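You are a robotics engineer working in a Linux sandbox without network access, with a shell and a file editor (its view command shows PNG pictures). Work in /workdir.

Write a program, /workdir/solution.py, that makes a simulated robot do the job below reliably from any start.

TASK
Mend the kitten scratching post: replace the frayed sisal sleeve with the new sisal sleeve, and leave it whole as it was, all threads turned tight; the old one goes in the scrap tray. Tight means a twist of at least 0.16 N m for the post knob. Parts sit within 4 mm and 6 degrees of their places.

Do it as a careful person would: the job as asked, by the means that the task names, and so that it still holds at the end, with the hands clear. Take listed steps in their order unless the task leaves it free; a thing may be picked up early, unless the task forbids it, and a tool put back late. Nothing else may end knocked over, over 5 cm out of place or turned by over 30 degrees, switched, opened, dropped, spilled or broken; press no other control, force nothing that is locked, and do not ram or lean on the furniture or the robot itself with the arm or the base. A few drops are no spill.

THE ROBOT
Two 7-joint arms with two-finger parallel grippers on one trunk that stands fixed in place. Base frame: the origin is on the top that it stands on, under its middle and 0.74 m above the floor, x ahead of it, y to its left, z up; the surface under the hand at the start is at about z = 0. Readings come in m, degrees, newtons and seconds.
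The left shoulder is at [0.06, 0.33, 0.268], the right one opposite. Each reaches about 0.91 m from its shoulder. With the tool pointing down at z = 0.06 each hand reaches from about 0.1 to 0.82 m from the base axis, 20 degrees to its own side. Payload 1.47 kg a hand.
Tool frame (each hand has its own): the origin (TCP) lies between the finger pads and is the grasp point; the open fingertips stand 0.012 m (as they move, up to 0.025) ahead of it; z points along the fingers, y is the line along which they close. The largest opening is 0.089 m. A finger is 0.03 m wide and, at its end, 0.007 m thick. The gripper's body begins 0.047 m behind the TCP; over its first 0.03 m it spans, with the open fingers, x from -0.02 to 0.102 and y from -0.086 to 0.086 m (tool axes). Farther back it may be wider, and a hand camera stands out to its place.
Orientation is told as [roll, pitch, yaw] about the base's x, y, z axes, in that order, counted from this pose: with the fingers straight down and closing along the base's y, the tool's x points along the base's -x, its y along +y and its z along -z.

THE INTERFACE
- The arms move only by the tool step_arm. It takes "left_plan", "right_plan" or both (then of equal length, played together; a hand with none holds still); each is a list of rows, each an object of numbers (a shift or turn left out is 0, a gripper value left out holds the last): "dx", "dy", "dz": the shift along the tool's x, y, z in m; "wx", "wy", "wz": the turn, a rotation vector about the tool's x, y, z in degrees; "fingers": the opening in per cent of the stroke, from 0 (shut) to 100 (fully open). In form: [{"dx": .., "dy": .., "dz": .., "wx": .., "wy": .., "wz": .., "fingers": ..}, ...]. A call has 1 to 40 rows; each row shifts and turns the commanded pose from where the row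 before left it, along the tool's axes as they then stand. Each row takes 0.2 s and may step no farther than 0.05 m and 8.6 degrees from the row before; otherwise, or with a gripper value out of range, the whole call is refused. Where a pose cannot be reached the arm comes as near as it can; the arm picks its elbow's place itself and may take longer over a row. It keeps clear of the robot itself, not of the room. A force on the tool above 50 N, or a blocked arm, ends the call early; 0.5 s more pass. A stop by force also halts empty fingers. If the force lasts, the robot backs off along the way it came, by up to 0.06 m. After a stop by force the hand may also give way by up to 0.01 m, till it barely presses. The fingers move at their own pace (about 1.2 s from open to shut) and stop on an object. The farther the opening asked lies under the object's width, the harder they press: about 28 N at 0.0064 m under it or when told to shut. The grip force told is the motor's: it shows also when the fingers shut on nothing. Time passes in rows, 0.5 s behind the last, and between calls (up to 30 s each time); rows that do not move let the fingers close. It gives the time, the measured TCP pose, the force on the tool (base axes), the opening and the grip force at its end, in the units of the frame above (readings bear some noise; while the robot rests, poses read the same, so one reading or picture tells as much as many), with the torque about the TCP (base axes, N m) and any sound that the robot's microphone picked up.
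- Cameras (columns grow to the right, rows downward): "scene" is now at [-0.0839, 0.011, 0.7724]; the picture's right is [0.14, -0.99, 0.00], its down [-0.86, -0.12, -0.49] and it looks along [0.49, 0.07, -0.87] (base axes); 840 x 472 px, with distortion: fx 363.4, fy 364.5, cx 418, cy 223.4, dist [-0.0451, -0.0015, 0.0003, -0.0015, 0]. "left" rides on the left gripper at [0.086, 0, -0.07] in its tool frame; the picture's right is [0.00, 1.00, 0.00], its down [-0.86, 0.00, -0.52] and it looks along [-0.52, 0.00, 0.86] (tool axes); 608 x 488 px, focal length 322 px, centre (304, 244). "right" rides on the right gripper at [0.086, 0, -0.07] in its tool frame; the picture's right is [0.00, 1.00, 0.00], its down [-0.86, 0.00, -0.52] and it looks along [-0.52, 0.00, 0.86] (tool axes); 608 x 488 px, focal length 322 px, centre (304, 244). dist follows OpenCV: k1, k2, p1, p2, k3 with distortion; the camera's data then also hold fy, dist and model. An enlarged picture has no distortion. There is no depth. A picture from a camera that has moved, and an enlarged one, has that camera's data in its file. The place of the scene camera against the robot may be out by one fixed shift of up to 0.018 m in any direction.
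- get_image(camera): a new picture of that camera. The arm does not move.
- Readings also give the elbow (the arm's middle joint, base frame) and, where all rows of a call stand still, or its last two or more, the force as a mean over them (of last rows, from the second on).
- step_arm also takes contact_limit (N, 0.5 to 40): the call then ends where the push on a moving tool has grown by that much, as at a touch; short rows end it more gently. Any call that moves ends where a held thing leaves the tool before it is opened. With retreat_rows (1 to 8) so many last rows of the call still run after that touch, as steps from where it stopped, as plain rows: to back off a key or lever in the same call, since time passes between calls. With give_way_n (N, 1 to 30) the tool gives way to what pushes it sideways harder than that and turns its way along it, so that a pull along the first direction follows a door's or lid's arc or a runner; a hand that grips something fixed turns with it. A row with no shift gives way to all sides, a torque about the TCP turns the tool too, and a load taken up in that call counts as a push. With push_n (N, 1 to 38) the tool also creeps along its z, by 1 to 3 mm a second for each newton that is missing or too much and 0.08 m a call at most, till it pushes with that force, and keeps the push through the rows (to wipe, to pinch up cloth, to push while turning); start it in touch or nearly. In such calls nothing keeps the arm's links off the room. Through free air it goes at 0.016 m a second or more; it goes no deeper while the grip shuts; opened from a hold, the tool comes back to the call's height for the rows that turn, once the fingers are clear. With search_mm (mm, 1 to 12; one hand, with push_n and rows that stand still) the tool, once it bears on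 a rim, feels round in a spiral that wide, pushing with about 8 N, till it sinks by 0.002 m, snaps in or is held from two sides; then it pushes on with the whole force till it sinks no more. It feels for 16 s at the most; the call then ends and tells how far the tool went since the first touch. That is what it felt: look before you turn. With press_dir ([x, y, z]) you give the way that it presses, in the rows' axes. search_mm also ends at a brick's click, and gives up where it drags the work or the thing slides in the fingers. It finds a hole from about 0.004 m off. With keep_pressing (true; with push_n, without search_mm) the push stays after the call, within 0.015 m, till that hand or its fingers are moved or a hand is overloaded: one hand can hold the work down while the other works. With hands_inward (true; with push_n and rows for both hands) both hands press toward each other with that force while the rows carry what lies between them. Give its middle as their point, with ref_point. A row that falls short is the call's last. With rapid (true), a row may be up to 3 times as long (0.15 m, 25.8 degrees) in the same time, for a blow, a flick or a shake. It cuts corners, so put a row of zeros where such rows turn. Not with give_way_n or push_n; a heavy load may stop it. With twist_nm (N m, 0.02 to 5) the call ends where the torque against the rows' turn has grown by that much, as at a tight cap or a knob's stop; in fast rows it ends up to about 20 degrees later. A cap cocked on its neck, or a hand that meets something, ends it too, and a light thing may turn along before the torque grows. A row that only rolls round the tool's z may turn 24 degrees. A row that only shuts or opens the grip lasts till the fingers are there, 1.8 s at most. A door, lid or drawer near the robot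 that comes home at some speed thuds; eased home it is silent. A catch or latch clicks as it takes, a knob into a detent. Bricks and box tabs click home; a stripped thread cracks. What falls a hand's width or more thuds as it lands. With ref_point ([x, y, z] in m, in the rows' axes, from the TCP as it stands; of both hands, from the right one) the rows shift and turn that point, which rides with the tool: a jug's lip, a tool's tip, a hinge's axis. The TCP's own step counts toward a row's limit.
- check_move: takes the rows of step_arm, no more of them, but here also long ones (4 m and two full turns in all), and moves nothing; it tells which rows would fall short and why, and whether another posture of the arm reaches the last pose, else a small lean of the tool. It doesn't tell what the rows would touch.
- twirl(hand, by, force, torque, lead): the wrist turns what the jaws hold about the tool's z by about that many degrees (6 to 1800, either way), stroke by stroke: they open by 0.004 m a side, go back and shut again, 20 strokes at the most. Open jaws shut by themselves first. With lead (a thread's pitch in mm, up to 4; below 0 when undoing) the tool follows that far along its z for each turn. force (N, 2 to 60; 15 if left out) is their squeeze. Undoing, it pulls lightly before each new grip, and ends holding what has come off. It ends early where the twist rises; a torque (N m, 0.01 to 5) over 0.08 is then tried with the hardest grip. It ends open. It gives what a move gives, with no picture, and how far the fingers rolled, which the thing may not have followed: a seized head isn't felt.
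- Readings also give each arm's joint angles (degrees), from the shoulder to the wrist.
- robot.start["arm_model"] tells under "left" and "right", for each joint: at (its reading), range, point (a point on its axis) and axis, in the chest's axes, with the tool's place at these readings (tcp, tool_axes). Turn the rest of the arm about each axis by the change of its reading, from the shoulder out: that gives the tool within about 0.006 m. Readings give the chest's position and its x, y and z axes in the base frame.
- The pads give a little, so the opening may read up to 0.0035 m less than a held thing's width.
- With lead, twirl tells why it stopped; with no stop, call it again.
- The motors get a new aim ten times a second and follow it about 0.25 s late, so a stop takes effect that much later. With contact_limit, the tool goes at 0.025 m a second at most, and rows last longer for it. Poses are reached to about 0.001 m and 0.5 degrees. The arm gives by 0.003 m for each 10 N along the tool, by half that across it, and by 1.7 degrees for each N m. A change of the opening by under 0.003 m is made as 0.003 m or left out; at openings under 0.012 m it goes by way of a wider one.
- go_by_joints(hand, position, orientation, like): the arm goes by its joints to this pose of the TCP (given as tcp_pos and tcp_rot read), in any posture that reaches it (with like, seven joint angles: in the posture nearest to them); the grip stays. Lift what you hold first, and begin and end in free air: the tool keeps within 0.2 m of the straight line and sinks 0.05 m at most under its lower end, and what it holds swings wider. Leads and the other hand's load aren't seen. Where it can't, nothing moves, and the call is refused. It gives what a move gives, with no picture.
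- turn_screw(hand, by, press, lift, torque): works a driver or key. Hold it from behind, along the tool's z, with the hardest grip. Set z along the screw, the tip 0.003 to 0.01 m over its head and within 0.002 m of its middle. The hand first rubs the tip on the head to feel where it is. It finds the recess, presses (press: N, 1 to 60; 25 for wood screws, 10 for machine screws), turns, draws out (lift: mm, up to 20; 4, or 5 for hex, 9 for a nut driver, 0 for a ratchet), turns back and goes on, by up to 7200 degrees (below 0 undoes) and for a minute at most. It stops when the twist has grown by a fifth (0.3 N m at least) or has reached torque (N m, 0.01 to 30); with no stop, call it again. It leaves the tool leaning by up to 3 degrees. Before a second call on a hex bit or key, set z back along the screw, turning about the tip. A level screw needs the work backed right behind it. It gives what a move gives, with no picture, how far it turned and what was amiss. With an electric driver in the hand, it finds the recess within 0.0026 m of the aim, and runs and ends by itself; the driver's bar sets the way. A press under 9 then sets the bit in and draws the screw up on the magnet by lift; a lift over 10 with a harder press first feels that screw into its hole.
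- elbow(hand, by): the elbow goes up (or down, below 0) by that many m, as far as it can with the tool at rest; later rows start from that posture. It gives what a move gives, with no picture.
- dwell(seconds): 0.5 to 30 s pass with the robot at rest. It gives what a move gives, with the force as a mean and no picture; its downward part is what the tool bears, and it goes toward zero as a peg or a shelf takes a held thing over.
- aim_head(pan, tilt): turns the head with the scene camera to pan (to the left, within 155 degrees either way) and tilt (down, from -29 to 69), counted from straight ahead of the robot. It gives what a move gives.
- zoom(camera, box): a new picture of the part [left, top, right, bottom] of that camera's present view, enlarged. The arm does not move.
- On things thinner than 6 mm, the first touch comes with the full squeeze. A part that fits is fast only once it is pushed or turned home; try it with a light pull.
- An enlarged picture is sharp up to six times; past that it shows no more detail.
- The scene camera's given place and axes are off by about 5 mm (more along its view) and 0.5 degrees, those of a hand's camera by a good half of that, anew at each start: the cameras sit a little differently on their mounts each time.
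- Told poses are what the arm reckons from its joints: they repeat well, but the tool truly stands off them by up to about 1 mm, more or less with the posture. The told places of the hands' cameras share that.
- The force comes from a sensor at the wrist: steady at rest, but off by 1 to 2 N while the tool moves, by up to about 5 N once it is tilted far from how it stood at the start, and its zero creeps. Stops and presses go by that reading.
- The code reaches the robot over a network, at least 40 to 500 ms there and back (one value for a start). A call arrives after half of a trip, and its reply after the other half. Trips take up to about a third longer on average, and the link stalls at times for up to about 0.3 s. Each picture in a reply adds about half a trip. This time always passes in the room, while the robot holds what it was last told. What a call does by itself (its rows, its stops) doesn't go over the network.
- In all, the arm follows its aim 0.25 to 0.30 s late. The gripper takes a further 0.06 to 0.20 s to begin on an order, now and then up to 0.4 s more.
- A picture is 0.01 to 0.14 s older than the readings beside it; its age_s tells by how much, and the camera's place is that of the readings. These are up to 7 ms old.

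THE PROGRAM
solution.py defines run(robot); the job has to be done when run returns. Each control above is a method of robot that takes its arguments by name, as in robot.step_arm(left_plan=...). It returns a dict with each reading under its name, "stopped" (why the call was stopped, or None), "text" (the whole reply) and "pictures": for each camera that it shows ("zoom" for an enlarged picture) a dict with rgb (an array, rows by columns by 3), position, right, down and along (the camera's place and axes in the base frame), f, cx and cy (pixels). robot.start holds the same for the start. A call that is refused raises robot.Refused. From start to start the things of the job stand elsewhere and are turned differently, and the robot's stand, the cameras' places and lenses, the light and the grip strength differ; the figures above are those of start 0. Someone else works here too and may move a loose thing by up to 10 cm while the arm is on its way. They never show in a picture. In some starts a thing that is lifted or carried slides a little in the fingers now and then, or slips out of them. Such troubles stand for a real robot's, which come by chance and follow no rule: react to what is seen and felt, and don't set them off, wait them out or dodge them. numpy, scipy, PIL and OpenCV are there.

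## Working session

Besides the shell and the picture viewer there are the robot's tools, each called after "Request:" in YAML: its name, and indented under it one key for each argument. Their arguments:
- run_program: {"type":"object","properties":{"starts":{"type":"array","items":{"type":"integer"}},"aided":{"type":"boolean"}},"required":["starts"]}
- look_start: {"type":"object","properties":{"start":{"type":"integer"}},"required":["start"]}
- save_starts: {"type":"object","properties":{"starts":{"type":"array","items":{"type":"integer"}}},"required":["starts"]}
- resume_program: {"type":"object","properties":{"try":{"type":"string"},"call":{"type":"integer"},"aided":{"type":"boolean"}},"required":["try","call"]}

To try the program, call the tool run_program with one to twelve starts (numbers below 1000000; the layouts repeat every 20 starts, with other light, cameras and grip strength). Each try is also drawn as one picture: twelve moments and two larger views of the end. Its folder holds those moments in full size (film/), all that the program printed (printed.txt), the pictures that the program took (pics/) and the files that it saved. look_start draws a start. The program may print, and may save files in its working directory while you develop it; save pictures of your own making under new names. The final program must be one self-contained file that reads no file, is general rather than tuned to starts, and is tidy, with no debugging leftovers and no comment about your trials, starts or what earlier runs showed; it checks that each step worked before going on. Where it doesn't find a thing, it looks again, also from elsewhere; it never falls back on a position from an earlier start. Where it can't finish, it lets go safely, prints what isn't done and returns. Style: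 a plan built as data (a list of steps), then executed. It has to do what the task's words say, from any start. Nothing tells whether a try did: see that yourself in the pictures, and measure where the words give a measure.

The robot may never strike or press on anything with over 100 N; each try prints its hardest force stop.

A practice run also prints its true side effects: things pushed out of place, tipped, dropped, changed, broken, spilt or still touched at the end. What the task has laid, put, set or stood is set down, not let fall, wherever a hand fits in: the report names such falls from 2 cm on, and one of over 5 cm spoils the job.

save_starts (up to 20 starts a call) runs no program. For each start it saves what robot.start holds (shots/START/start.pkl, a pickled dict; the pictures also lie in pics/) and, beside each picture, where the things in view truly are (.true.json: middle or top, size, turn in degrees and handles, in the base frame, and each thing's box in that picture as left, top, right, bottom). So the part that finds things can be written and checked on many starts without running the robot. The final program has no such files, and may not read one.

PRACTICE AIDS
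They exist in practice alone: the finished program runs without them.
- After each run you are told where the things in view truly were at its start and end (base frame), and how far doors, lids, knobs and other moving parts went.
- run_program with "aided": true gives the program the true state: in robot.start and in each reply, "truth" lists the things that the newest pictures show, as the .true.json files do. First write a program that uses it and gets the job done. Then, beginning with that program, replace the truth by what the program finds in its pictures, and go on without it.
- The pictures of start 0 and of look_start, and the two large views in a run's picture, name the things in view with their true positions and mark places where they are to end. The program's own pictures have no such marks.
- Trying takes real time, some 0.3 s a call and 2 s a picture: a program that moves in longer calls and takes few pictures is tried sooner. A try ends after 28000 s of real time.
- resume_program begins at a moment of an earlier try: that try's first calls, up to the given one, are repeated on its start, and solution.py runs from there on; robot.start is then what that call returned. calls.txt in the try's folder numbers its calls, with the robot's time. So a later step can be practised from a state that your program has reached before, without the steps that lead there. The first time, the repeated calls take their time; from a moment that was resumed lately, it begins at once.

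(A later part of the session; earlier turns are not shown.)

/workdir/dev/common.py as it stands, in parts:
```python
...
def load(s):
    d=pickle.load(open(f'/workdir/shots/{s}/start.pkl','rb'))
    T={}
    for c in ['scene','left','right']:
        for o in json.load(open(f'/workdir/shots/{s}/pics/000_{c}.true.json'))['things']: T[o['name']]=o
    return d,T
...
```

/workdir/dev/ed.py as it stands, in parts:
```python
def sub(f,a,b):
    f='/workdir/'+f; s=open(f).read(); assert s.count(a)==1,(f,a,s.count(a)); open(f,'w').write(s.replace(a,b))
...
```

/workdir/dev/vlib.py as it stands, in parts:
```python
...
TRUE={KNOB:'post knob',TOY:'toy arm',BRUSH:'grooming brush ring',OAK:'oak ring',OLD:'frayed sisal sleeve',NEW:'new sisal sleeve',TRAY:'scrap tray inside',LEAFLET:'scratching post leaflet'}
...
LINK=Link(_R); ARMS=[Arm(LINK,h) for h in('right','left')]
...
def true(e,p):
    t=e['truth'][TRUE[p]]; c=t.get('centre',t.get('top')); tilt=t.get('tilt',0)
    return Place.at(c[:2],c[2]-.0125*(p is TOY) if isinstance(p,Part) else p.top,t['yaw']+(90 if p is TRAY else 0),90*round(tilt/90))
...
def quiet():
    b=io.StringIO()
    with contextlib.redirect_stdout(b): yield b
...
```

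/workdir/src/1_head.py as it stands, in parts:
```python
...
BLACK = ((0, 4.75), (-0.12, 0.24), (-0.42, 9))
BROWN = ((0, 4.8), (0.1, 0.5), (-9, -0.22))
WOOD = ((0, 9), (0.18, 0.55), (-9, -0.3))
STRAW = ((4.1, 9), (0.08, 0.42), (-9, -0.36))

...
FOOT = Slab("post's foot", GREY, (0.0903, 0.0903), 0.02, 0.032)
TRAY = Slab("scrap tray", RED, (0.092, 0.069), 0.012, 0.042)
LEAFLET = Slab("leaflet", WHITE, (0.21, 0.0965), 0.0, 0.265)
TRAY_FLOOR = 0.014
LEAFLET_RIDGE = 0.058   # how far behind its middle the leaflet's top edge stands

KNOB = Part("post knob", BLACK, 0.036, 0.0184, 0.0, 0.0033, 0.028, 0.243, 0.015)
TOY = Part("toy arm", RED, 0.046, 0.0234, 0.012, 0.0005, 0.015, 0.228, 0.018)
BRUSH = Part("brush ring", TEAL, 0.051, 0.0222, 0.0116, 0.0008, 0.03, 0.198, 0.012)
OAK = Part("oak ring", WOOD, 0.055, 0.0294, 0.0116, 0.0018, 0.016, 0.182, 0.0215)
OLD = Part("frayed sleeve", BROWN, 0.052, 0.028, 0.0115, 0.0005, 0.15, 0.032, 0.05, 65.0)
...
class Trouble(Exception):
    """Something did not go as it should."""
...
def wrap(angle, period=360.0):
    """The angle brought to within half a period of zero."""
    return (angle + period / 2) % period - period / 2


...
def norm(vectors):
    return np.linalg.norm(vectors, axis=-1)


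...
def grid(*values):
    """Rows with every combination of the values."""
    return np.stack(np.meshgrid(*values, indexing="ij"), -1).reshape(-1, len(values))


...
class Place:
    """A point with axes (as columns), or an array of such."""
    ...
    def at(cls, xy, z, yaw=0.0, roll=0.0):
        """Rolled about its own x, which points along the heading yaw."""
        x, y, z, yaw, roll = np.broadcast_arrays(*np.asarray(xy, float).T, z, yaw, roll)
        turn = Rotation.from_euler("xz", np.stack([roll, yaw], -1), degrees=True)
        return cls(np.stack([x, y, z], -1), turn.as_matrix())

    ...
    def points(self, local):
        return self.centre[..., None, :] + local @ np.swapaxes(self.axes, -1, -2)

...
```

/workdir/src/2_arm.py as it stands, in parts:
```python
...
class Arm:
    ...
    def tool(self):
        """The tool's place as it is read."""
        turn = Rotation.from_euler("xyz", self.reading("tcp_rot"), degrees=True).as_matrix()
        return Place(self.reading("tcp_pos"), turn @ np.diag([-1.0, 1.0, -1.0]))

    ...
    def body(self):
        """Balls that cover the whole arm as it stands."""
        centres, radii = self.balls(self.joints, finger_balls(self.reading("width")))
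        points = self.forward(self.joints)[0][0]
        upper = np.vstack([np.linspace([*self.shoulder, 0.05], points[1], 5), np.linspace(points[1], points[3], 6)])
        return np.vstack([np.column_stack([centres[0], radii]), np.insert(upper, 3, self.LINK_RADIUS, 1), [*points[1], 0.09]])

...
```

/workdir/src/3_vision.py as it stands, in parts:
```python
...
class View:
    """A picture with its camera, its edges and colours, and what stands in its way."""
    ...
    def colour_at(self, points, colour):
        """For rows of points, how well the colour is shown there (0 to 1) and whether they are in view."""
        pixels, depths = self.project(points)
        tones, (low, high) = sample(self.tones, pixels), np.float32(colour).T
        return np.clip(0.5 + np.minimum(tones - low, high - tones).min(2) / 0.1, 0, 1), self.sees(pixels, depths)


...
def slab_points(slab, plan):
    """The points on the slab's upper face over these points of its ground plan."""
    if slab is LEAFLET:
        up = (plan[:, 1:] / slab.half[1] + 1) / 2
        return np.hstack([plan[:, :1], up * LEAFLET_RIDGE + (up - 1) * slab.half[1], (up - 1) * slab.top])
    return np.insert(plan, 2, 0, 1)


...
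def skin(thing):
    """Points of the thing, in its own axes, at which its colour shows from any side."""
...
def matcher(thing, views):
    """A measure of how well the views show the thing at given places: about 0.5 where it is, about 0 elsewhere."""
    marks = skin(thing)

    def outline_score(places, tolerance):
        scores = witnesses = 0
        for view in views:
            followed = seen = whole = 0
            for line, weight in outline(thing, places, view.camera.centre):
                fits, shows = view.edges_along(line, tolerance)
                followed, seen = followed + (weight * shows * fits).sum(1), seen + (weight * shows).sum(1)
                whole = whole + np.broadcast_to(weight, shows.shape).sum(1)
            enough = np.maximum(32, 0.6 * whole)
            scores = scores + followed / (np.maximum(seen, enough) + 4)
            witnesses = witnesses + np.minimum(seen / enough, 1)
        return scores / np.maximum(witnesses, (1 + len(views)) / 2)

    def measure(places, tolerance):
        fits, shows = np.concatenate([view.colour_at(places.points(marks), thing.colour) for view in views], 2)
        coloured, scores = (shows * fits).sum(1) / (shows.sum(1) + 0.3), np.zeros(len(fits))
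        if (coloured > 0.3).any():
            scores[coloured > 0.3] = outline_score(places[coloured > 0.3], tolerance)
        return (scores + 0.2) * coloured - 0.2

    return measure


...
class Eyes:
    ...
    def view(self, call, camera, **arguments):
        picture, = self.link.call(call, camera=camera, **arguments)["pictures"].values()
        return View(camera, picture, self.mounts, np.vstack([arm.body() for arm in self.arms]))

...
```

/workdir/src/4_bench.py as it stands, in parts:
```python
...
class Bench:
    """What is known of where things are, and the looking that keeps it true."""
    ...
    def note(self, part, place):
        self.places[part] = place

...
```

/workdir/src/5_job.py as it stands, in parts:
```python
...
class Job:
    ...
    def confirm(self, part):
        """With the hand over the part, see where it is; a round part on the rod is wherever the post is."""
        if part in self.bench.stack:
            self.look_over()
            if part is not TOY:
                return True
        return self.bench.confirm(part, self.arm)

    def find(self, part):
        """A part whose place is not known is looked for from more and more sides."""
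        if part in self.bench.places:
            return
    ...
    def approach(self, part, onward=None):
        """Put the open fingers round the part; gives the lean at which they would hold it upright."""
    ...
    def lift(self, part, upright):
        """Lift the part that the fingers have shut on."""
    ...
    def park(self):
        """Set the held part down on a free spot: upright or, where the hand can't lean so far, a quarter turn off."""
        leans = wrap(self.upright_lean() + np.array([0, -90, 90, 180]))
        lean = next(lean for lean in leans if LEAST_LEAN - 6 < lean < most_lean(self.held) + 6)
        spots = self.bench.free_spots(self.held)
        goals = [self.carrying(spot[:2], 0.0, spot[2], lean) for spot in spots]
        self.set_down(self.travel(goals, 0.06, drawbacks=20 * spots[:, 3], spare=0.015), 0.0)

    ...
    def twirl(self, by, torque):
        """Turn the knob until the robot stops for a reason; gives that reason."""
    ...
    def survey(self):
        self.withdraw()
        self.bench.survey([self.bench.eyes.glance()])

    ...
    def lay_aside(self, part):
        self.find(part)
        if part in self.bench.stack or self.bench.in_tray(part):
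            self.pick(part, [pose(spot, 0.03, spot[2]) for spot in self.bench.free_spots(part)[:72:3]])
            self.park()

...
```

```bash
cd /workdir && cat dev/ed.py dev/build.sh dev/marks.py dev/droploop.py dev/v_survey.py dev/vlib.py dev/sm.sh dev/ev.sh; ls runs | tail -12; ls shots
```

```text
def sub(f,a,b):
    f='/workdir/'+f; s=open(f).read(); assert s.count(a)==1,(f,a,s.count(a)); open(f,'w').write(s.replace(a,b))
def between(f,a,b,new):
    f='/workdir/'+f; s=open(f).read(); i=s.index(a); j=s.index(b,i+1) if b else len(s); open(f,'w').write(s[:i]+new+s[j:])
#!/bin/bash
# build.sh final | dev [extra files] | raw files...
cd /workdir
m=$1; shift
if [ $m = final ]; then cat src/*.py | grep -v "# DEV$" > solution.py; exit; fi
if [ $m = dev ]; then cat src/*.py "$@" > solution.py; else cat "$@" > solution.py; fi
python3 -c "
import pickle; print('\n_STRIP=True\n_ARM_MODEL=',pickle.load(open('shots/0/start.pkl','rb'))['arm_model'])" >> solution.py
cat dev/spy.py >> solution.py; python3 -m py_compile solution.py

_att=attempt
def attempt(job,title,*a): print('==',title,job.arm.link.now['t']); SPY.tag=title; return _att(job,title,*a)
def _tagged(cls,name):
    f=getattr(cls,name)
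    def g(s,*a,**k):
        old=SPY.tag; SPY.tag=name+(' '+a[0].name if a and hasattr(a[0],'name') else '')
        try: return f(s,*a,**k)
        finally: SPY.tag=old
    setattr(cls,name,g)
for _n in ('confirm','in_hand','search','look_over'): _tagged(Bench,_n)
for _n in ('find','lift','calibrate','survey'): _tagged(Job,_n)

# drop loop (dev): carry each part to over the post, drop it on the way, recover it
_mv=Arm.move; _arm=[None]
def _move(s,*route,**k):
    j,_arm[0]=_arm[0],None
    if j:
        P=s.path(route,.03,8.,True); P=P[:1+int(min(_RNG.uniform(.1,1.4),1)*len(P))]
        for i in range(0,len(P),40): s.act('step_arm',**{s.side+'_plan':s.rows(P[i:i+40])})
        s.fingers(j.held.width+.008); s.fingers(j.held.width-.009); print('  DROP',j.held.name,np.round(s.aim.centre,3)); raise Slipped('dropped on purpose')
    return _mv(s,*route,**k)
Arm.move=_move
_TN={KNOB:'post knob',TOY:'toy arm',BRUSH:'grooming brush ring',OAK:'oak ring',OLD:'frayed sisal sleeve',NEW:'new sisal sleeve'}
def _tru(p): t=SPY.T[_TN[p]]; return t['centre'],t['yaw'],t.get('tilt')
def _drop(job,part):
    job.take(part,None); xy=job.bench.places[FOOT].xy+_RNG.normal(0,.004,2); _arm[0]=job
    try: job.travel([job.carrying(xy,part.seat,y,job.upright_lean()) for y in range(0,360,30)],rod_rise(part))
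    except Slipped: job.make_safe()
    finally: _arm[0]=None
def _recover(job,part):
    job.find(part); print('  LAY',part.name,*_tru(part)); job.take(part,None); print('  GOT',part.name,*_tru(part)); job.park()
def _do(job,*step,n=3):
    for _ in range(n):
        if attempt(job,*step): return True
        attempt(job,'let go safely',Job.make_safe)
def run(robot):
    global _RNG
    _RNG=np.random.default_rng(int(np.asarray(robot.start['pictures']['scene']['rgb'],int).sum())+_SEED)
    job=Job(robot); lost=[]
    for step in PLAN[:7]:
        if not _do(job,*step): return
    for parts,after in _ROUNDS:
        for part in parts:
            if part in lost: continue
            if not(_do(job,'drop '+part.name,_drop,part) and _do(job,'recover '+part.name,_recover,part,n=2)): lost.append(part); print('LOST',part.name,*_tru(part))
        for i in after:
            if PLAN[i][2] not in lost: _do(job,*PLAN[i])
_SEED=0
_ROUNDS=[((KNOB,TOY,BRUSH,OAK,OLD),[7]),((NEW,),[8]),((KNOB,TOY,BRUSH,OAK),[])]
exec(open('/workdir/dev/vlib.py').read())
import time
for s in map(int,sys.argv[1:]):
    d,T=load(s); LINK.now=d; v=View('scene',d['pictures']['scene'],{},np.vstack([a.body() for a in ARMS])); b=Bench(LINK,ARMS); t0=time.time()
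    import io,contextlib; buf=io.StringIO()
    with contextlib.redirect_stdout(buf):
        try: b.survey([v])
        except Trouble as e: print(e)
    e=dict(truth=T); t=true(e,TOY); out=[]
    for (th,pl),l in zip(b.places.items(),buf.getvalue().split('\n')[:5]):
        if th is LEAFLET and TRUE[th] not in T: out.append(l[16:]); continue
        q=true(e,th) if th in TRUE else t; out.append('%s %s e%.0f a%.0f'%(th.name[-5:],l.split()[-1],1000*norm(pl.xy-q.xy),wrap(pl.yaw-q.yaw,{FOOT:90,LEAFLET:360}.get(th,180))))
    print(s,' | '.join(out),buf.getvalue().split('\n')[-3:-1] if 'sight' in buf.getvalue() else '','%.0fs'%(time.time()-t0),flush=True)
import sys,glob; sys.path.insert(0,'/workdir/dev')
from common import *; from mont import mont
np.set_printoptions(suppress=True,precision=3,linewidth=200)
for f in sorted(glob.glob('/workdir/src/*.py')): exec(compile(open(f).read(),f,'exec'))
TRUE={KNOB:'post knob',TOY:'toy arm',BRUSH:'grooming brush ring',OAK:'oak ring',OLD:'frayed sisal sleeve',NEW:'new sisal sleeve',TRAY:'scrap tray inside',LEAFLET:'scratching post leaflet'}
class _R: start=load(0)[0]
LINK=Link(_R); ARMS=[Arm(LINK,h) for h in('right','left')]
def view(e,mounts):
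    LINK.now=e['now']; return View(e['args']['camera'],pic(e),mounts,np.vstack([a.body() for a in ARMS]))
def true(e,p):
    t=e['truth'][TRUE[p]]; c=t.get('centre',t.get('top')); tilt=t.get('tilt',0)
    return Place.at(c[:2],c[2]-.0125*(p is TOY) if isinstance(p,Part) else p.top,t['yaw']+(90 if p is TRAY else 0),90*round(tilt/90))
def bgr(e):
    p=pic(e); im=p['rgb'][:,:,::-1].copy()
    if 'dist' in p: im=cv2.undistort(im,np.array([[p['f'],0,p['cx']-.5],[0,p['fy'],p['cy']-.5],[0,0,1]]),p['dist'])
    return im
import pickle
MOUNTS={r:{n:nudge(x) for n,x in m.items()} for r,m in pickle.load(open('/workdir/dev/mounts.pkl','rb')).items()}
def draw(im,v,th,pl,col=(0,255,255),k=1,o=(0,0)):
    for line,w in outline(th,pl[None],v.camera.centre):
        px,d=v.project(line); w=np.broadcast_to(w,(1,line.shape[1]-1))[0]; m=(px[0,1:]+px[0,:-1])/2; s=v.sees(m[None],d[:,1:])[0]
        for a,ww,ss in zip(m,w,s):
            if ww>.05 and abs(a).max()<3000: cv2.circle(im,tuple(np.round(16*((a-o+.5)*k-.5)).astype(int)),24,col if ss else (255,0,0),-1,cv2.LINE_AA,4)
    return im
def crop(e,v,th,*pls,size=400,text=''):
    px=np.vstack([v.project(l)[0][0] for l,w in outline(th,pls[0][None],v.camera.centre)]); im=bgr(e); px=np.clip(px,0,im.shape[1::-1])
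    c=(px.min(0)+px.max(0))/2; r=max(np.ptp(px,axis=0).max()*.58,12); o=np.round(c-r); k=size/(2*r)
    out=cv2.warpAffine(im,np.array([[k,0,(.5-o[0])*k-.5],[0,k,(.5-o[1])*k-.5]]),(size,size),flags=cv2.INTER_CUBIC)
    for pl,col in zip(pls,[(0,255,255),(255,0,255)]): draw(out,v,th,pl,col,k,o)
    cv2.putText(out,text,(3,14),0,.5,(0,0,0),3); cv2.putText(out,text,(3,14),0,.5,(255,255,255),1); return out
import io,contextlib,time
@contextlib.contextmanager
def quiet():
    b=io.StringIO()
    with contextlib.redirect_stdout(b): yield b
def setup(run):
    L=runpics(run); b=Bench(LINK,ARMS); M=b.eyes.mounts
    S=[view(e,M) for e in L if e['args']['camera']=='scene'][:2]; H=[view(e,M) for e in L if e['tag'] in('hand','calib')][:8]
    with quiet() as b.said: b.survey(S[:1]); b.arms=[a for a in ARMS if any(h.name==a.side for h in H)]; b.calibrate(H+S); b.arms=ARMS
    return L,b,H,S
def setup2(run):
    L=runpics(run); b=Bench(LINK,ARMS); M=b.eyes.mounts
    with quiet() as b.said:
        b.survey([view(e,M) for e in L if e['tag'].startswith('find the post')][:1]); b.calibrate([view(e,M) for e in L if e['tag'].startswith('measure')])
    return L,b
#!/bin/bash
# sm.sh run [from-pattern] : step-level summary
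sed -n "/${2:-==}/,\$p" /workdir/runs/$1/log.txt | grep -v "^   #\|^      T\|^  survey\|^  recheck\|^  calibr" | awk '!/^  over [^s]|^  over scrap/ || /MOVED/' | sed 's/^  //; s/-0\.0 /0 /g; s/ 0\.0 / 0 /g; s/ -*0\.0$/ 0/; s/  */ /g; s/confirm [a-z]* [a-z]*/c/; s/search [a-z]* [a-z]*/S/; s/\b0\././g' | cut -c1-110 | awk '/^==/{printf "\n%s:",$0; next} {printf " {%s}",$0}'; echo
#!/bin/bash
for r in "$@"; do echo "## $r"; grep -v "^   #\|^      T\|^==\|^  [a-z]" /workdir/runs/$r/log.txt | sed 's/^  //; s/  */ /g; s/\b0\././g; s/, /,/g; s/^\(drop\|recover\) [a-z]* [a-z]*: /!/; s/^\(LAY\|GOT\|NOWAY\) [a-z]* [a-z]*/\1/; s/the //g' | cut -c1-70 | uniq -c | sed 's/^ *1 //; s/^ *//' | awk '/^DROP/{printf "\n"} {printf "%s; ",$0}' | cut -c1-420; echo; done
015_start9
016_start0
016_start1
016_start9
017_start0
017_start2
017_start3
017_start9
018_start11
018_start19
018_start4
018_start7
0
1
10
11
12
13
14
15
16
17
18
19
2
3
4
5
6
7
8
9
```

```bash
cd /workdir && cat dev/common.py dev/mont.py | head -40; python3 - <<'E'
exec(open('/workdir/dev/ed.py').read())
sub('src/5_job.py','''        if part in self.bench.stack:
            upright = self.approach(part)
            stopped = self.twirl(-1800, 0.6)
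            if "come off" not in stopped:
                raise Trouble(f"undoing the {part.name}: {stopped}")
            self.bench.note(part, Place.at(self.arm.tool.xy, self.arm.tool.z - part.grip))
            self.lift(part, upright)
        self.lay_aside(part)
''','''        if part not in self.bench.stack:
            return self.lay_aside(part)
        upright = self.approach(part)
        stopped = self.twirl(-1800, 0.6)
        if "come off" not in stopped:
            raise Trouble(f"undoing the {part.name}: {stopped}")
        self.bench.note(part, Place.at(self.arm.tool.xy, self.arm.tool.z - part.grip))
        self.lift(part, upright)
        self.park()
''')
sub('src/1_head.py','BROWN = ((0, 4.8), (0.1, 0.5), (-9, -0.22))','BROWN = ((0, 5.2), (0.1, 0.5), (-0.49, -0.22))')
sub('src/1_head.py','(-9, -0.36))','(-9, -0.37))')
sub('src/1_head.py','0.182, 0.0215)','0.182, 0.0205)')
E
python3 dev/mont.py 2 800 shots/7/pics/*scene.png shots/9/pics/*scene.png shots/3/pics/*scene.png shots/12/pics/*scene.png
```

```text
import pickle,json,numpy as np
def load(s):
    d=pickle.load(open(f'/workdir/shots/{s}/start.pkl','rb'))
    T={}
    for c in ['scene','left','right']:
        for o in json.load(open(f'/workdir/shots/{s}/pics/000_{c}.true.json'))['things']: T[o['name']]=o
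    return d,T
import glob,cv2,os
def runpics(run):
    d=f'/workdir/runs/{run}'; L=pickle.load(open(d+'/pics.pkl','rb'))
    fs=sorted((f for f in glob.glob(d+'/pics/*.png') if not os.path.basename(f).startswith('000_')),key=lambda f:int(os.path.basename(f).split('_')[0]))
    fs=fs[len(fs)-len(L):]
    for e,f in zip(L,fs): e['file']=f
    return L
def pic(e): return dict(e['cam'],rgb=cv2.imread(e['file'])[:,:,::-1].copy())
import sys,cv2,numpy as np
def mont(files,out,cols=2,w=608,h=488):
    ims=[]
    for f in files:
        im=cv2.imread(f) if isinstance(f,str) else f
        k=min(w/im.shape[1],h/im.shape[0]); im=cv2.resize(im,None,fx=k,fy=k,interpolation=cv2.INTER_AREA if k<1 else cv2.INTER_CUBIC)[:h,:w]
        c=np.zeros((h,w,3),np.uint8); c[:im.shape[0],:im.shape[1]]=im
        if isinstance(f,str): cv2.putText(c,f.split('/')[-1],(5,18),0,.55,(0,255,255),1)
        ims.append(c)
    while len(ims)%cols: ims.append(ims[0]*0)
    cv2.imwrite(out,np.vstack([np.hstack(ims[i:i+cols]) for i in range(0,len(ims),cols)]))
if __name__=='__main__':
    cols=int(sys.argv[1]); w=int(sys.argv[2]); mont(sys.argv[3:],'/tmp/m.png',cols,w,int(w*488/608))
```

View /tmp/m.png

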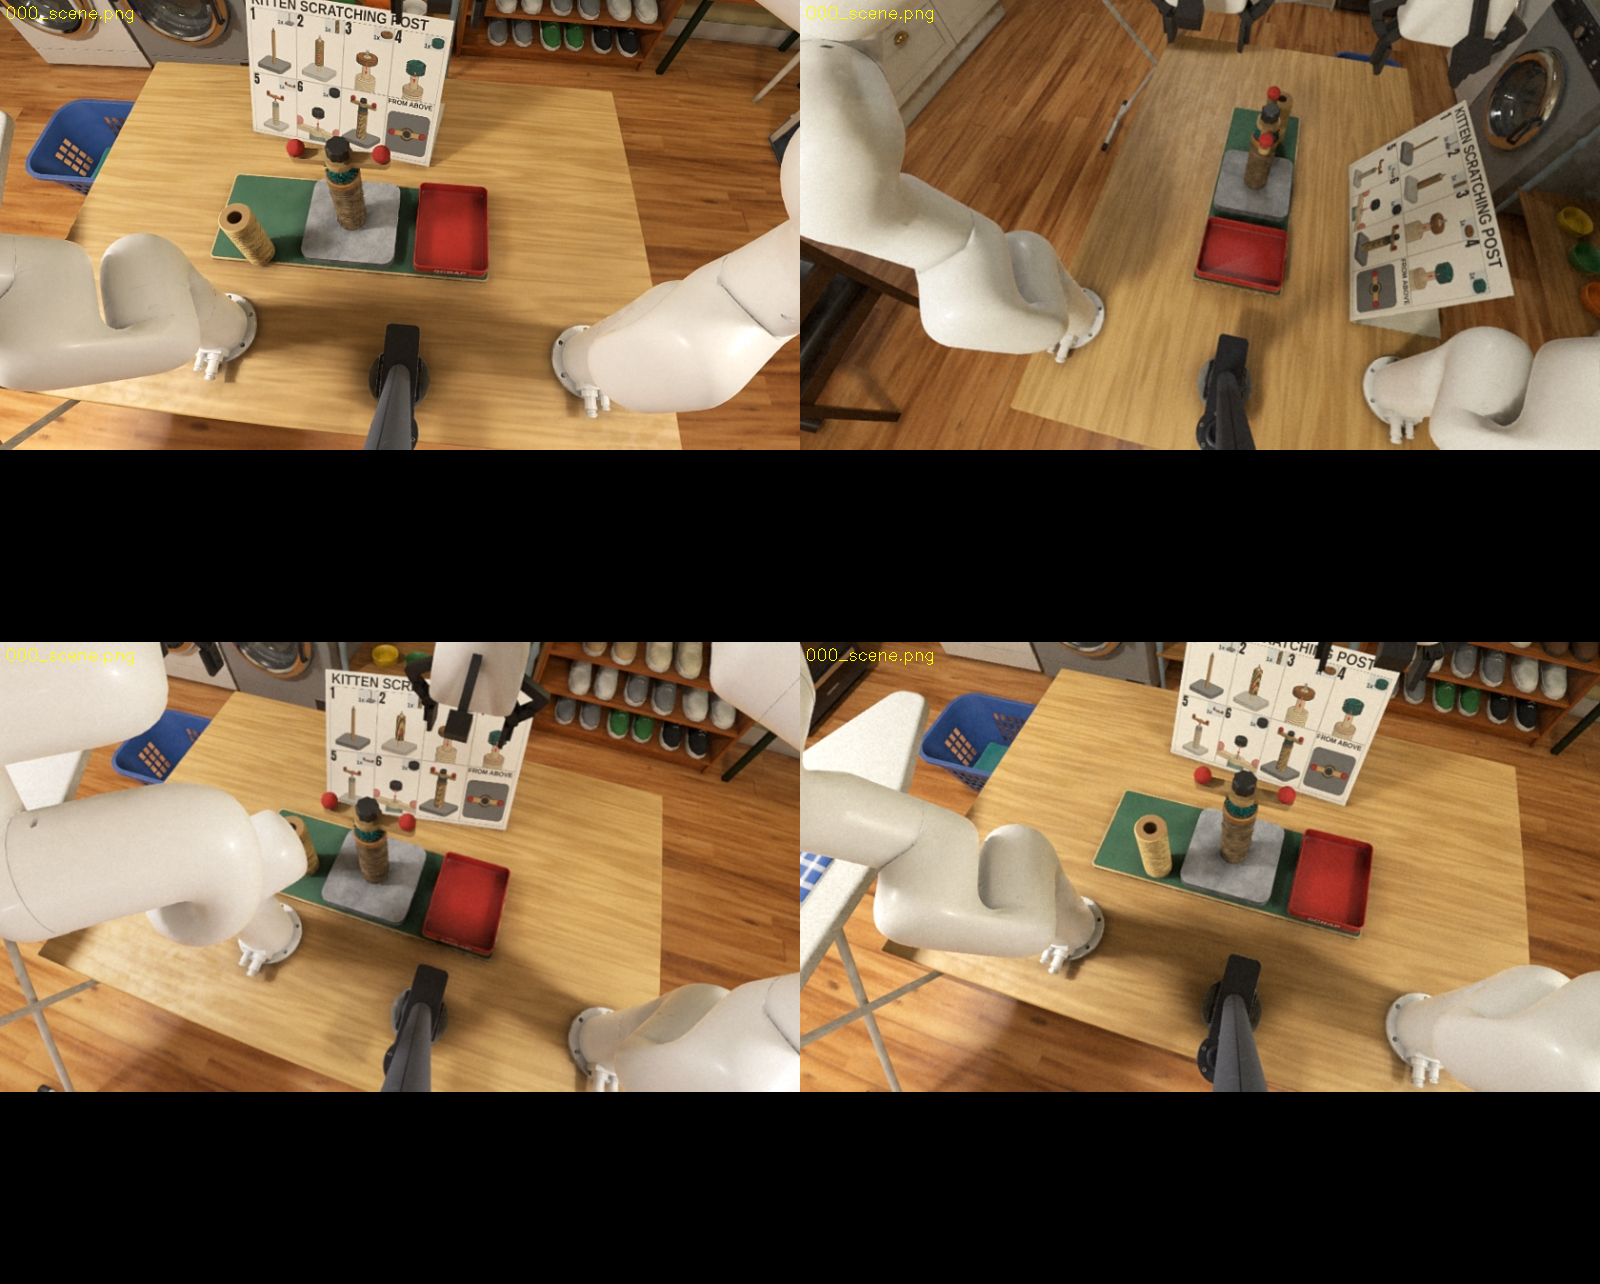

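```bash
cd /workdir && python3 - <<'E'
exec(open('/workdir/dev/ed.py').read())
sub('src/1_head.py','(0.21, 0.0965), 0.0, 0.265)','(0.211, 0.0965), 0.0, 0.265)')
sub('src/1_head.py','''LEAFLET_RIDGE = 0.058   # how far behind its middle the leaflet's top edge stands
''','''LEAFLET_RIDGE = 0.056   # how far behind its middle the leaflet's top edge stands
LEAFLET_HEM = 0.005     # z of its bottom edge
''')
sub('src/3_vision.py','''        return np.hstack([plan[:, :1], up * LEAFLET_RIDGE + (up - 1) * slab.half[1], (up - 1) * slab.top])
''','''        return np.hstack([plan[:, :1], up * [LEAFLET_RIDGE, 0] + (up - 1) * [slab.half[1], slab.top - LEAFLET_HEM]])
''')
sub('src/3_vision.py','''    marks = skin(thing)

    def outline_score''','''    marks = skin(thing)
    beside = slab_points(LEAFLET, np.vstack([grid([-1.12, 1.12], [-0.9, -0.5]), grid(np.linspace(-0.9, 0.9, 6), [-1.2])])
                         * LEAFLET.half)

    def colour_share(points):
        fits, shows = np.concatenate([view.colour_at(points, thing.colour) for view in views], 2)
        return (shows * fits).sum(1) / (shows.sum(1) + 0.3)

    def outline_score''')
sub('src/3_vision.py','''        fits, shows = np.concatenate([view.colour_at(places.points(marks), thing.colour) for view in views], 2)
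        coloured, scores = (shows * fits).sum(1) / (shows.sum(1) + 0.3), np.zeros(len(fits))
''','''        coloured, scores = colour_share(places.points(marks)), np.zeros(len(places.z))
        if thing is LEAFLET:
            coloured *= 1 - colour_share(places.points(beside))
''')
E
cat > dev/v_survey.py <<'E'
exec(open('/workdir/dev/vlib.py').read())
import time
for s in map(int,sys.argv[1:]):
    d,T=load(s); LINK.now=d; v=View('scene',d['pictures']['scene'],{},np.vstack([a.body() for a in ARMS])); b=Bench(LINK,ARMS); t0=time.time()
    with quiet() as buf:
        try: b.survey([v])
        except Trouble as e: print(e)
    e=dict(truth=T); t=true(e,TOY); out=[]
    for (th,pl),l in zip(b.places.items(),buf.getvalue().split('\n')[:5]):
        if th is LEAFLET and TRUE[th] not in T: out.append(l[16:]); continue
        q=true(e,th) if th in TRUE else t; out.append('%s %.0f %.0f'%(l.split()[-1][1:],1000*norm(pl.xy-q.xy),wrap(pl.yaw-q.yaw,{FOOT:90,LEAFLET:360}.get(th,180))))
    print(s,'|'.join(out),buf.getvalue().split('\n')[-3:-1] if 'sight' in buf.getvalue() else '',flush=True)
E
export OMP_NUM_THREADS=1; (python3 dev/v_survey.py 0 1 2 3 4 5 6 7 8 9 > /tmp/a.txt &  python3 dev/v_survey.py 10 11 12 13 14 15 16 17 18 19 > /tmp/b.txt; wait); cat /tmp/a.txt /tmp/b.txt
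```

```text
0  [0.56  0.073] -80.7 0.41|.56 9 -0|.44 8 -0|.39 8 -0|.22 6 -0 
1 .33 4 1|.57 7 0|.46 6 -1|.39 6 1|.21 3 -0 
2 .37 4 -1|.59 8 0|.45 7 -0|.45 7 0|.21 11 -0 
3 .32 15 4|.59 15 0|.44 12 -0|.41 12 0|.19 42 2 
4  [ 0.58  -0.056] -86.1 0.48|.56 20 -1|.44 21 -1|.42 21 -0|.25 25 -1 
5  [0.557 0.166] -77.9 0.25|.57 7 1|.45 13 1|.34 13 1|.24 11 1 
6  [0.583 0.176] -89.7 0.39|.56 8 -0|.43 10 -1|.41 10 -0|.25 12 0 
7 .29 24 -0|.6 14 -0|.4 15 1|.38 15 -0|.19 11 0 
8 .27 10 -3|.61 4 0|.4 1 1|.41 1 0|.19 7 2 
9 .28 21 -1|.63 18 -0|.38 20 -0|.41 20 -1|.25 30 0 
10  [0.583 0.124] -83.4 0.27|.57 22 1|.43 19 0|.4 19 1|.18 21 1 
11 .4 10 -0|.58 11 0|.45 8 0|.43 8 0|.28 7 1 
12  [0.625 0.05 ] -95.2 0.35|.56 23 -1|.44 23 -0|.37 23 0|.24 24 -0 
13  [ 0.627 -0.034] -94.2 0.33|.58 21 -0|.47 21 -0|.4 21 0|.2 25 0 
14 .19 8 2|.59 10 -0|.45 9 -1|.41 9 -0|.24 12 -0 
15 .53 11 -1|.56 15 -0|.46 13 -0|.45 13 -0|.26 12 -1 
16  [0.556 0.062] -97.8 0.39|.58 18 -0|.44 20 0|.39 20 -0|.23 22 -0 
17  [0.571 0.091] -91.8 0.28|.57 11 -0|.43 13 0|.38 13 -0|.24 11 -0 
18  [0.584 0.176] -98.4 0.38|.59 8 -0|.41 10 0|.39 10 0|.21 4 0 
19 .28 6 2|.55 3 -0|.45 1 0|.42 1 0|.21 7 1 
```

```bash
cd /workdir && dev/ev.sh 018_start4 018_start7 018_start11 018_start19; cat dev/show.py; cat dev/spy.py
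```

```text
## 018_start4
!right arm stopped in row 16 (right hand): arm was blocked (arm near r; 2 !post knob is nowhere to be seen; LOST post knob [.037,-1.75,-.722] 7.0 90; 3 !right arm has no clear way; LOST toy arm [.487,.33,.02] .0 0; 3 !right arm has no clear way; LOST brush ring [.431,-.075,.015] 72.0 0; 3 !right arm has no clear way; LOST oak ring [.291,-.256,.008] -162.0 0; 3 !right arm has no clear way; LOST frayed sleeve [.29,.07,

## 018_start7
lay toy arm aside: part has left fingers; !right arm stopped in row 32 (right hand): arm was blocked (arm near r; 
DROP post knob [.392 .268 .276]; LAY [.436,.301,.014] 54.0 180; GOT [.445,.298,.076] 113.0 0; 5 NOWAY; !fingers do not get round toy arm; 5 NOWAY; !fingers do not get round toy arm; 3 NOWAY; !neither arm has a clear way; LOST toy arm [.494,.122,.02] -74.0 0; 
DROP brush ring [.397 .213 .278]; LAY [.519,.266,.026] 40.0 90; 5 NOWAY; !fingers do not get round brush ring; LAY [.519,.266,.026] 40.0 90; 4 NOWAY; !fingers do not get round brush ring; LOST brush ring [.519,.266,.026] 40.0 90; 
DROP oak ring [.291 .118 .317]; LAY [.29,.12,.19] -89.0 0; !fingers do not hold oak ring; let go safely: left arm fell short of its pose; LAY [.29,.12,.19] -90.0 0; NOWAY; !fingers do not get round oak ring; LOST oak ring [.29,.12,.19] -90.0 0; 
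DROP frayed sleeve [.282 .123 .411]; LAY [.29,.121,.107] -99.0 0; GOT [.29,.12,.351] -99.0 0; !frayed sleeve did not stay where it was put; LAY [.431,.225,.075] -77.0 0; NOWAY; !right arm stopped in row 7 (right hand): arm was blocked (arm near ro; LOST frayed sleeve [.431,.225,.075] -77.0 0; 3 !right arm fell short of its pose; LOST new sleeve [.21,.293,.085] 123.0 0; 3 !right arm fell short of its pose; LOST post k

## 018_start11
NOWAY; !right arm fell short of its pose; 3 NOWAY; !fingers do not get round post knob; 4 NOWAY; !fingers do not get round post knob; LOST post knob [.163,-1.463,-.726] 114.0 180; 
DROP toy arm [ .307 -.237 .252]; LAY [.396,-.387,.02] -5.0 0; GOT [.396,-.387,.09] -5.0 0; 
DROP brush ring [.387 .116 .319]; LAY [.426,.205,.015] 131.0 0; GOT [.425,.206,.084] 132.0 0; 
DROP oak ring [.411 .296 .216]; LAY [.445,.282,.008] -132.0 0; GOT [.445,.283,.086] -131.0 0; 
DROP frayed sleeve [.29 .071 .412]; LAY [.29,.07,.107] -90.0 0; GOT [.29,.069,.35] -90.0 0; 
DROP new sleeve [.313 .255 .273]; LAY [.302,.166,.058] 136.0 72; GOT [.431,.284,.137] -109.0 180; 
DROP toy arm [.292 .073 .31 ]; LAY [.298,.074,.252] -3.0 27; !neither arm has a clear way; LAY [.298,.074,.252] -3.0 27; !neither arm has a clear way; LOST toy arm [.298,.074,.252] -3.0 27; 
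DROP brush ring [.424 .136 .301]; LAY [.466,.29,.026] 44.0 90; 3 NOWAY; !brush ring did not come to rest at right height; LAY [.43,.21,.026] 90.0 90; GOT [.669,.331,.084] 173.0 180; 
DROP oak ring [.29 .063 .316]; LAY [.302,.074,.257] -148.0 33; 2 NOWAY; !fingers do not get round oak ring; LAY [.302,.074,.257] -148.0 33; NOWAY; !right arm stopped in row 38 (right hand): force on tool passed its li; LOST oak ring [.305,.077,.254] -135.0 39; 

## 018_start19
5 NOWAY; !fingers do not get round post knob; !right arm fell short of its pose; 3 NOWAY; !fingers do not get round post knob; LOST post knob [-.235,-1.125,-.726] 52.0 180; 
DROP toy arm [.293 .071 .312]; LAY [.3,.07,.253] -151.0 27; !neither arm has a clear way; LAY [.3,.07,.253] -151.0 27; !neither arm has a clear way; LOST toy arm [.3,.07,.253] -151.0 27; 
DROP brush ring [.291 .069 .313]; LAY [.369,.03,.058] 100.0 90; GOT [.501,-.301,.084] -108.0 0; 3 NOWAY; !fingers do not get round oak ring; NOWAY; !fingers do not get round oak ring; 2 NOWAY; !fingers do not get round oak ring; LOST oak ring [.29,-.255,.008] 174.0 0; !fingers do not get round frayed sleeve; 3 NOWAY; !fingers do not get round frayed sleeve; 3 NOWAY; !frayed sleeve is nowhere to be seen; LOST frayed s

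# show.py run tag-substring [first count] -> /tmp/m.png
import sys; sys.path.insert(0,'/workdir/dev')
from common import *
L=runpics(sys.argv[1]); I=[i for i,e in enumerate(L) if sys.argv[2] in e['tag']] if not sys.argv[2][0].isdigit() else list(map(int,sys.argv[2].split(',')))
if len(sys.argv)>3: I=I[int(sys.argv[3]):][:int(sys.argv[4])]
print(I); ims=[cv2.imread(L[i]['file']) for i in I[:6]]; ims=[cv2.resize(im,(608,488)) for im in ims]
while len(ims)>3 and len(ims)%3: ims.append(0*ims[0])
cv2.imwrite('/tmp/m.png',np.vstack([np.hstack(ims[i:i+3]) for i in range(0,len(ims),3)]))

# ---- dev wrapper
import pickle as _pk, io as _io, contextlib as _cl, traceback as _tb, time as _tm
class _Spy:
    def __init__(s,r):
        s.r=r; s.Refused=r.Refused; s.start=r.start; s.T={}; s.tag=''; s.n=0; s.log=[]; s.now=r.start; s.note(r.start)
        if 'arm_model' not in s.start: s.start=dict(s.start,arm_model=_ARM_MODEL)
    def note(s,o):
        for t in o.get('truth') or []:
            old=s.T.get(t['name']); s.T[t['name']]=t
            k=lambda t:(t.get('centre',t.get('top')),t['yaw'],t.get('tilt'))
            if old and (max(abs(a-b) for a,b in zip(k(old)[0],k(t)[0]))>.0005 or abs(wrap(old['yaw']-t['yaw']))>.5 or old.get('tilt')!=t.get('tilt')): print('      T',t['name'],*k(t))
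    def __getattr__(s,name):
        def f(**k):
            o=getattr(s.r,name)(**k); s.n+=1
            if 'left_tcp_pos' in o:
                s.now=o; h=k.get('hand') or ('left' if 'left_plan' in k else 'right')
                ex=[l for l in o['text'].split('\n') if not l.startswith(('left','right','chest','head','t:','stopped'))]
                print(f"   #{s.n} {name[:5]} {h[0]} t{o['t']}",o[h+'_tcp_pos'],o[h+'_tcp_rot'],'F',o[h+'_wrist_force'],'w',o[h+'_width'],o[h+'_grasp_force'],'q',[round(x) for x in o[h+'_joint angles']],(o['stopped'] or '').replace('the force on the tool changed by as much as was asked','TOUCH').split(';')[0],*ex)
            elif name=='check_move': print(f'   #{s.n} check',o['text'][:150])
            else:
                print(f'   #{s.n} pic{len(s.log)}',k,s.tag)
            s.note(o)
            for p in (o.get('pictures') or {}).values():
                s.log.append(dict(tag=s.tag,n=s.n,args=k,cam={a:b for a,b in p.items() if a!='rgb'},truth=dict(s.T),seen=[t['name'] for t in o.get('truth') or []],now={a:b for a,b in s.now.items() if a not in('pictures','text','truth')}))
            if _STRIP: o={a:b for a,b in o.items() if a!='truth'}
            return o
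        return f
_run=run
def run(robot):
    global SPY
    SPY=spy=_Spy(robot); buf=_io.StringIO(); t0=_tm.time()
    try:
        with _cl.redirect_stdout(buf):
            try: _run(spy)
            except Exception: print('CRASH',_tb.format_exc())
    finally:
        open('log.txt','w').write(buf.getvalue()); _pk.dump(spy.log,open('pics.pkl','wb'))
        print('\n'.join(l[:200] for l in buf.getvalue().split('\n') if l and not l.startswith(('  ','==')))[-700:], 'real %d s'%(_tm.time()-t0))
```

```bash
cd /workdir && for r in 018_start4 018_start7 018_start11 018_start19; do echo "# $r"; grep -n -B1 "^   #.*blocked" runs/$r/log.txt | cut -c1-260; done; grep -n -B2 "fell short" runs/018_start19/log.txt runs/018_start11/log.txt | cut -c1-220 | head -12
```

```text
# 018_start4
209-   #137 check every row is in reach
210:   #138 step_ r t481.6 [-0.1219, -0.0803, 0.2874] [0.0, 7.2, -8.6] F [-0.2, 0.1, 0.0] w 0.0889 0.1 q [39, -73, 45, 136, 52, 107, -99] stopped in row 16 (right hand): the arm was blocked (arm near the robot's body) stops so far: 1
# 018_start7
248-   #184 check every row is in reach
249:   #185 step_ r t529.4 [-0.1245, -0.0781, 0.3822] [-0.1, 20.2, -30.3] F [-0.8, 1.4, -0.4] w 0.0888 0.0 q [17, -81, 29, 127, 62, 129, -88] stopped in row 32 (right hand): the arm was blocked (arm near the robot's body) stops so far: 1
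--
1257-   #845 check every row is in reach
1258:   #846 step_ r t2006.6 [-0.049, -0.0983, 0.2465] [-0.3, 24.9, -175.4] F [-0.1, -0.5, 0.0] w 0.0888 0.0 q [65, -60, 52, 144, 18, 84, 90] stopped in row 7 (right hand): the arm was blocked (arm near the robot's body) stops so far: 2
# 018_start11
# 018_start19
runs/018_start19/log.txt-389-   #279 check every row is in reach
runs/018_start19/log.txt-390-   #280 step_ r t870.3 [-0.1101, -0.0267, 0.3272] [0.1, -25.0, 48.6] F [-0.2, 0.0, 0.6] w 0.05 0.0 q [96, -36, 30, 133, -7, 72, -105] 
runs/018_start19/log.txt:391:drop post knob: the right arm fell short of its pose
--
runs/018_start11/log.txt-237-   #154 check every row is in reach
runs/018_start11/log.txt-238-   #155 step_ r t543.9 [-0.108, -0.0281, 0.3305] [-0.1, -25.0, 45.4] F [0.4, -0.2, 0.0] w 0.0499 0.1 q [34, -86, 48, 127, 46, 97, -153] 
runs/018_start11/log.txt:239:drop post knob: the right arm fell short of its pose
```

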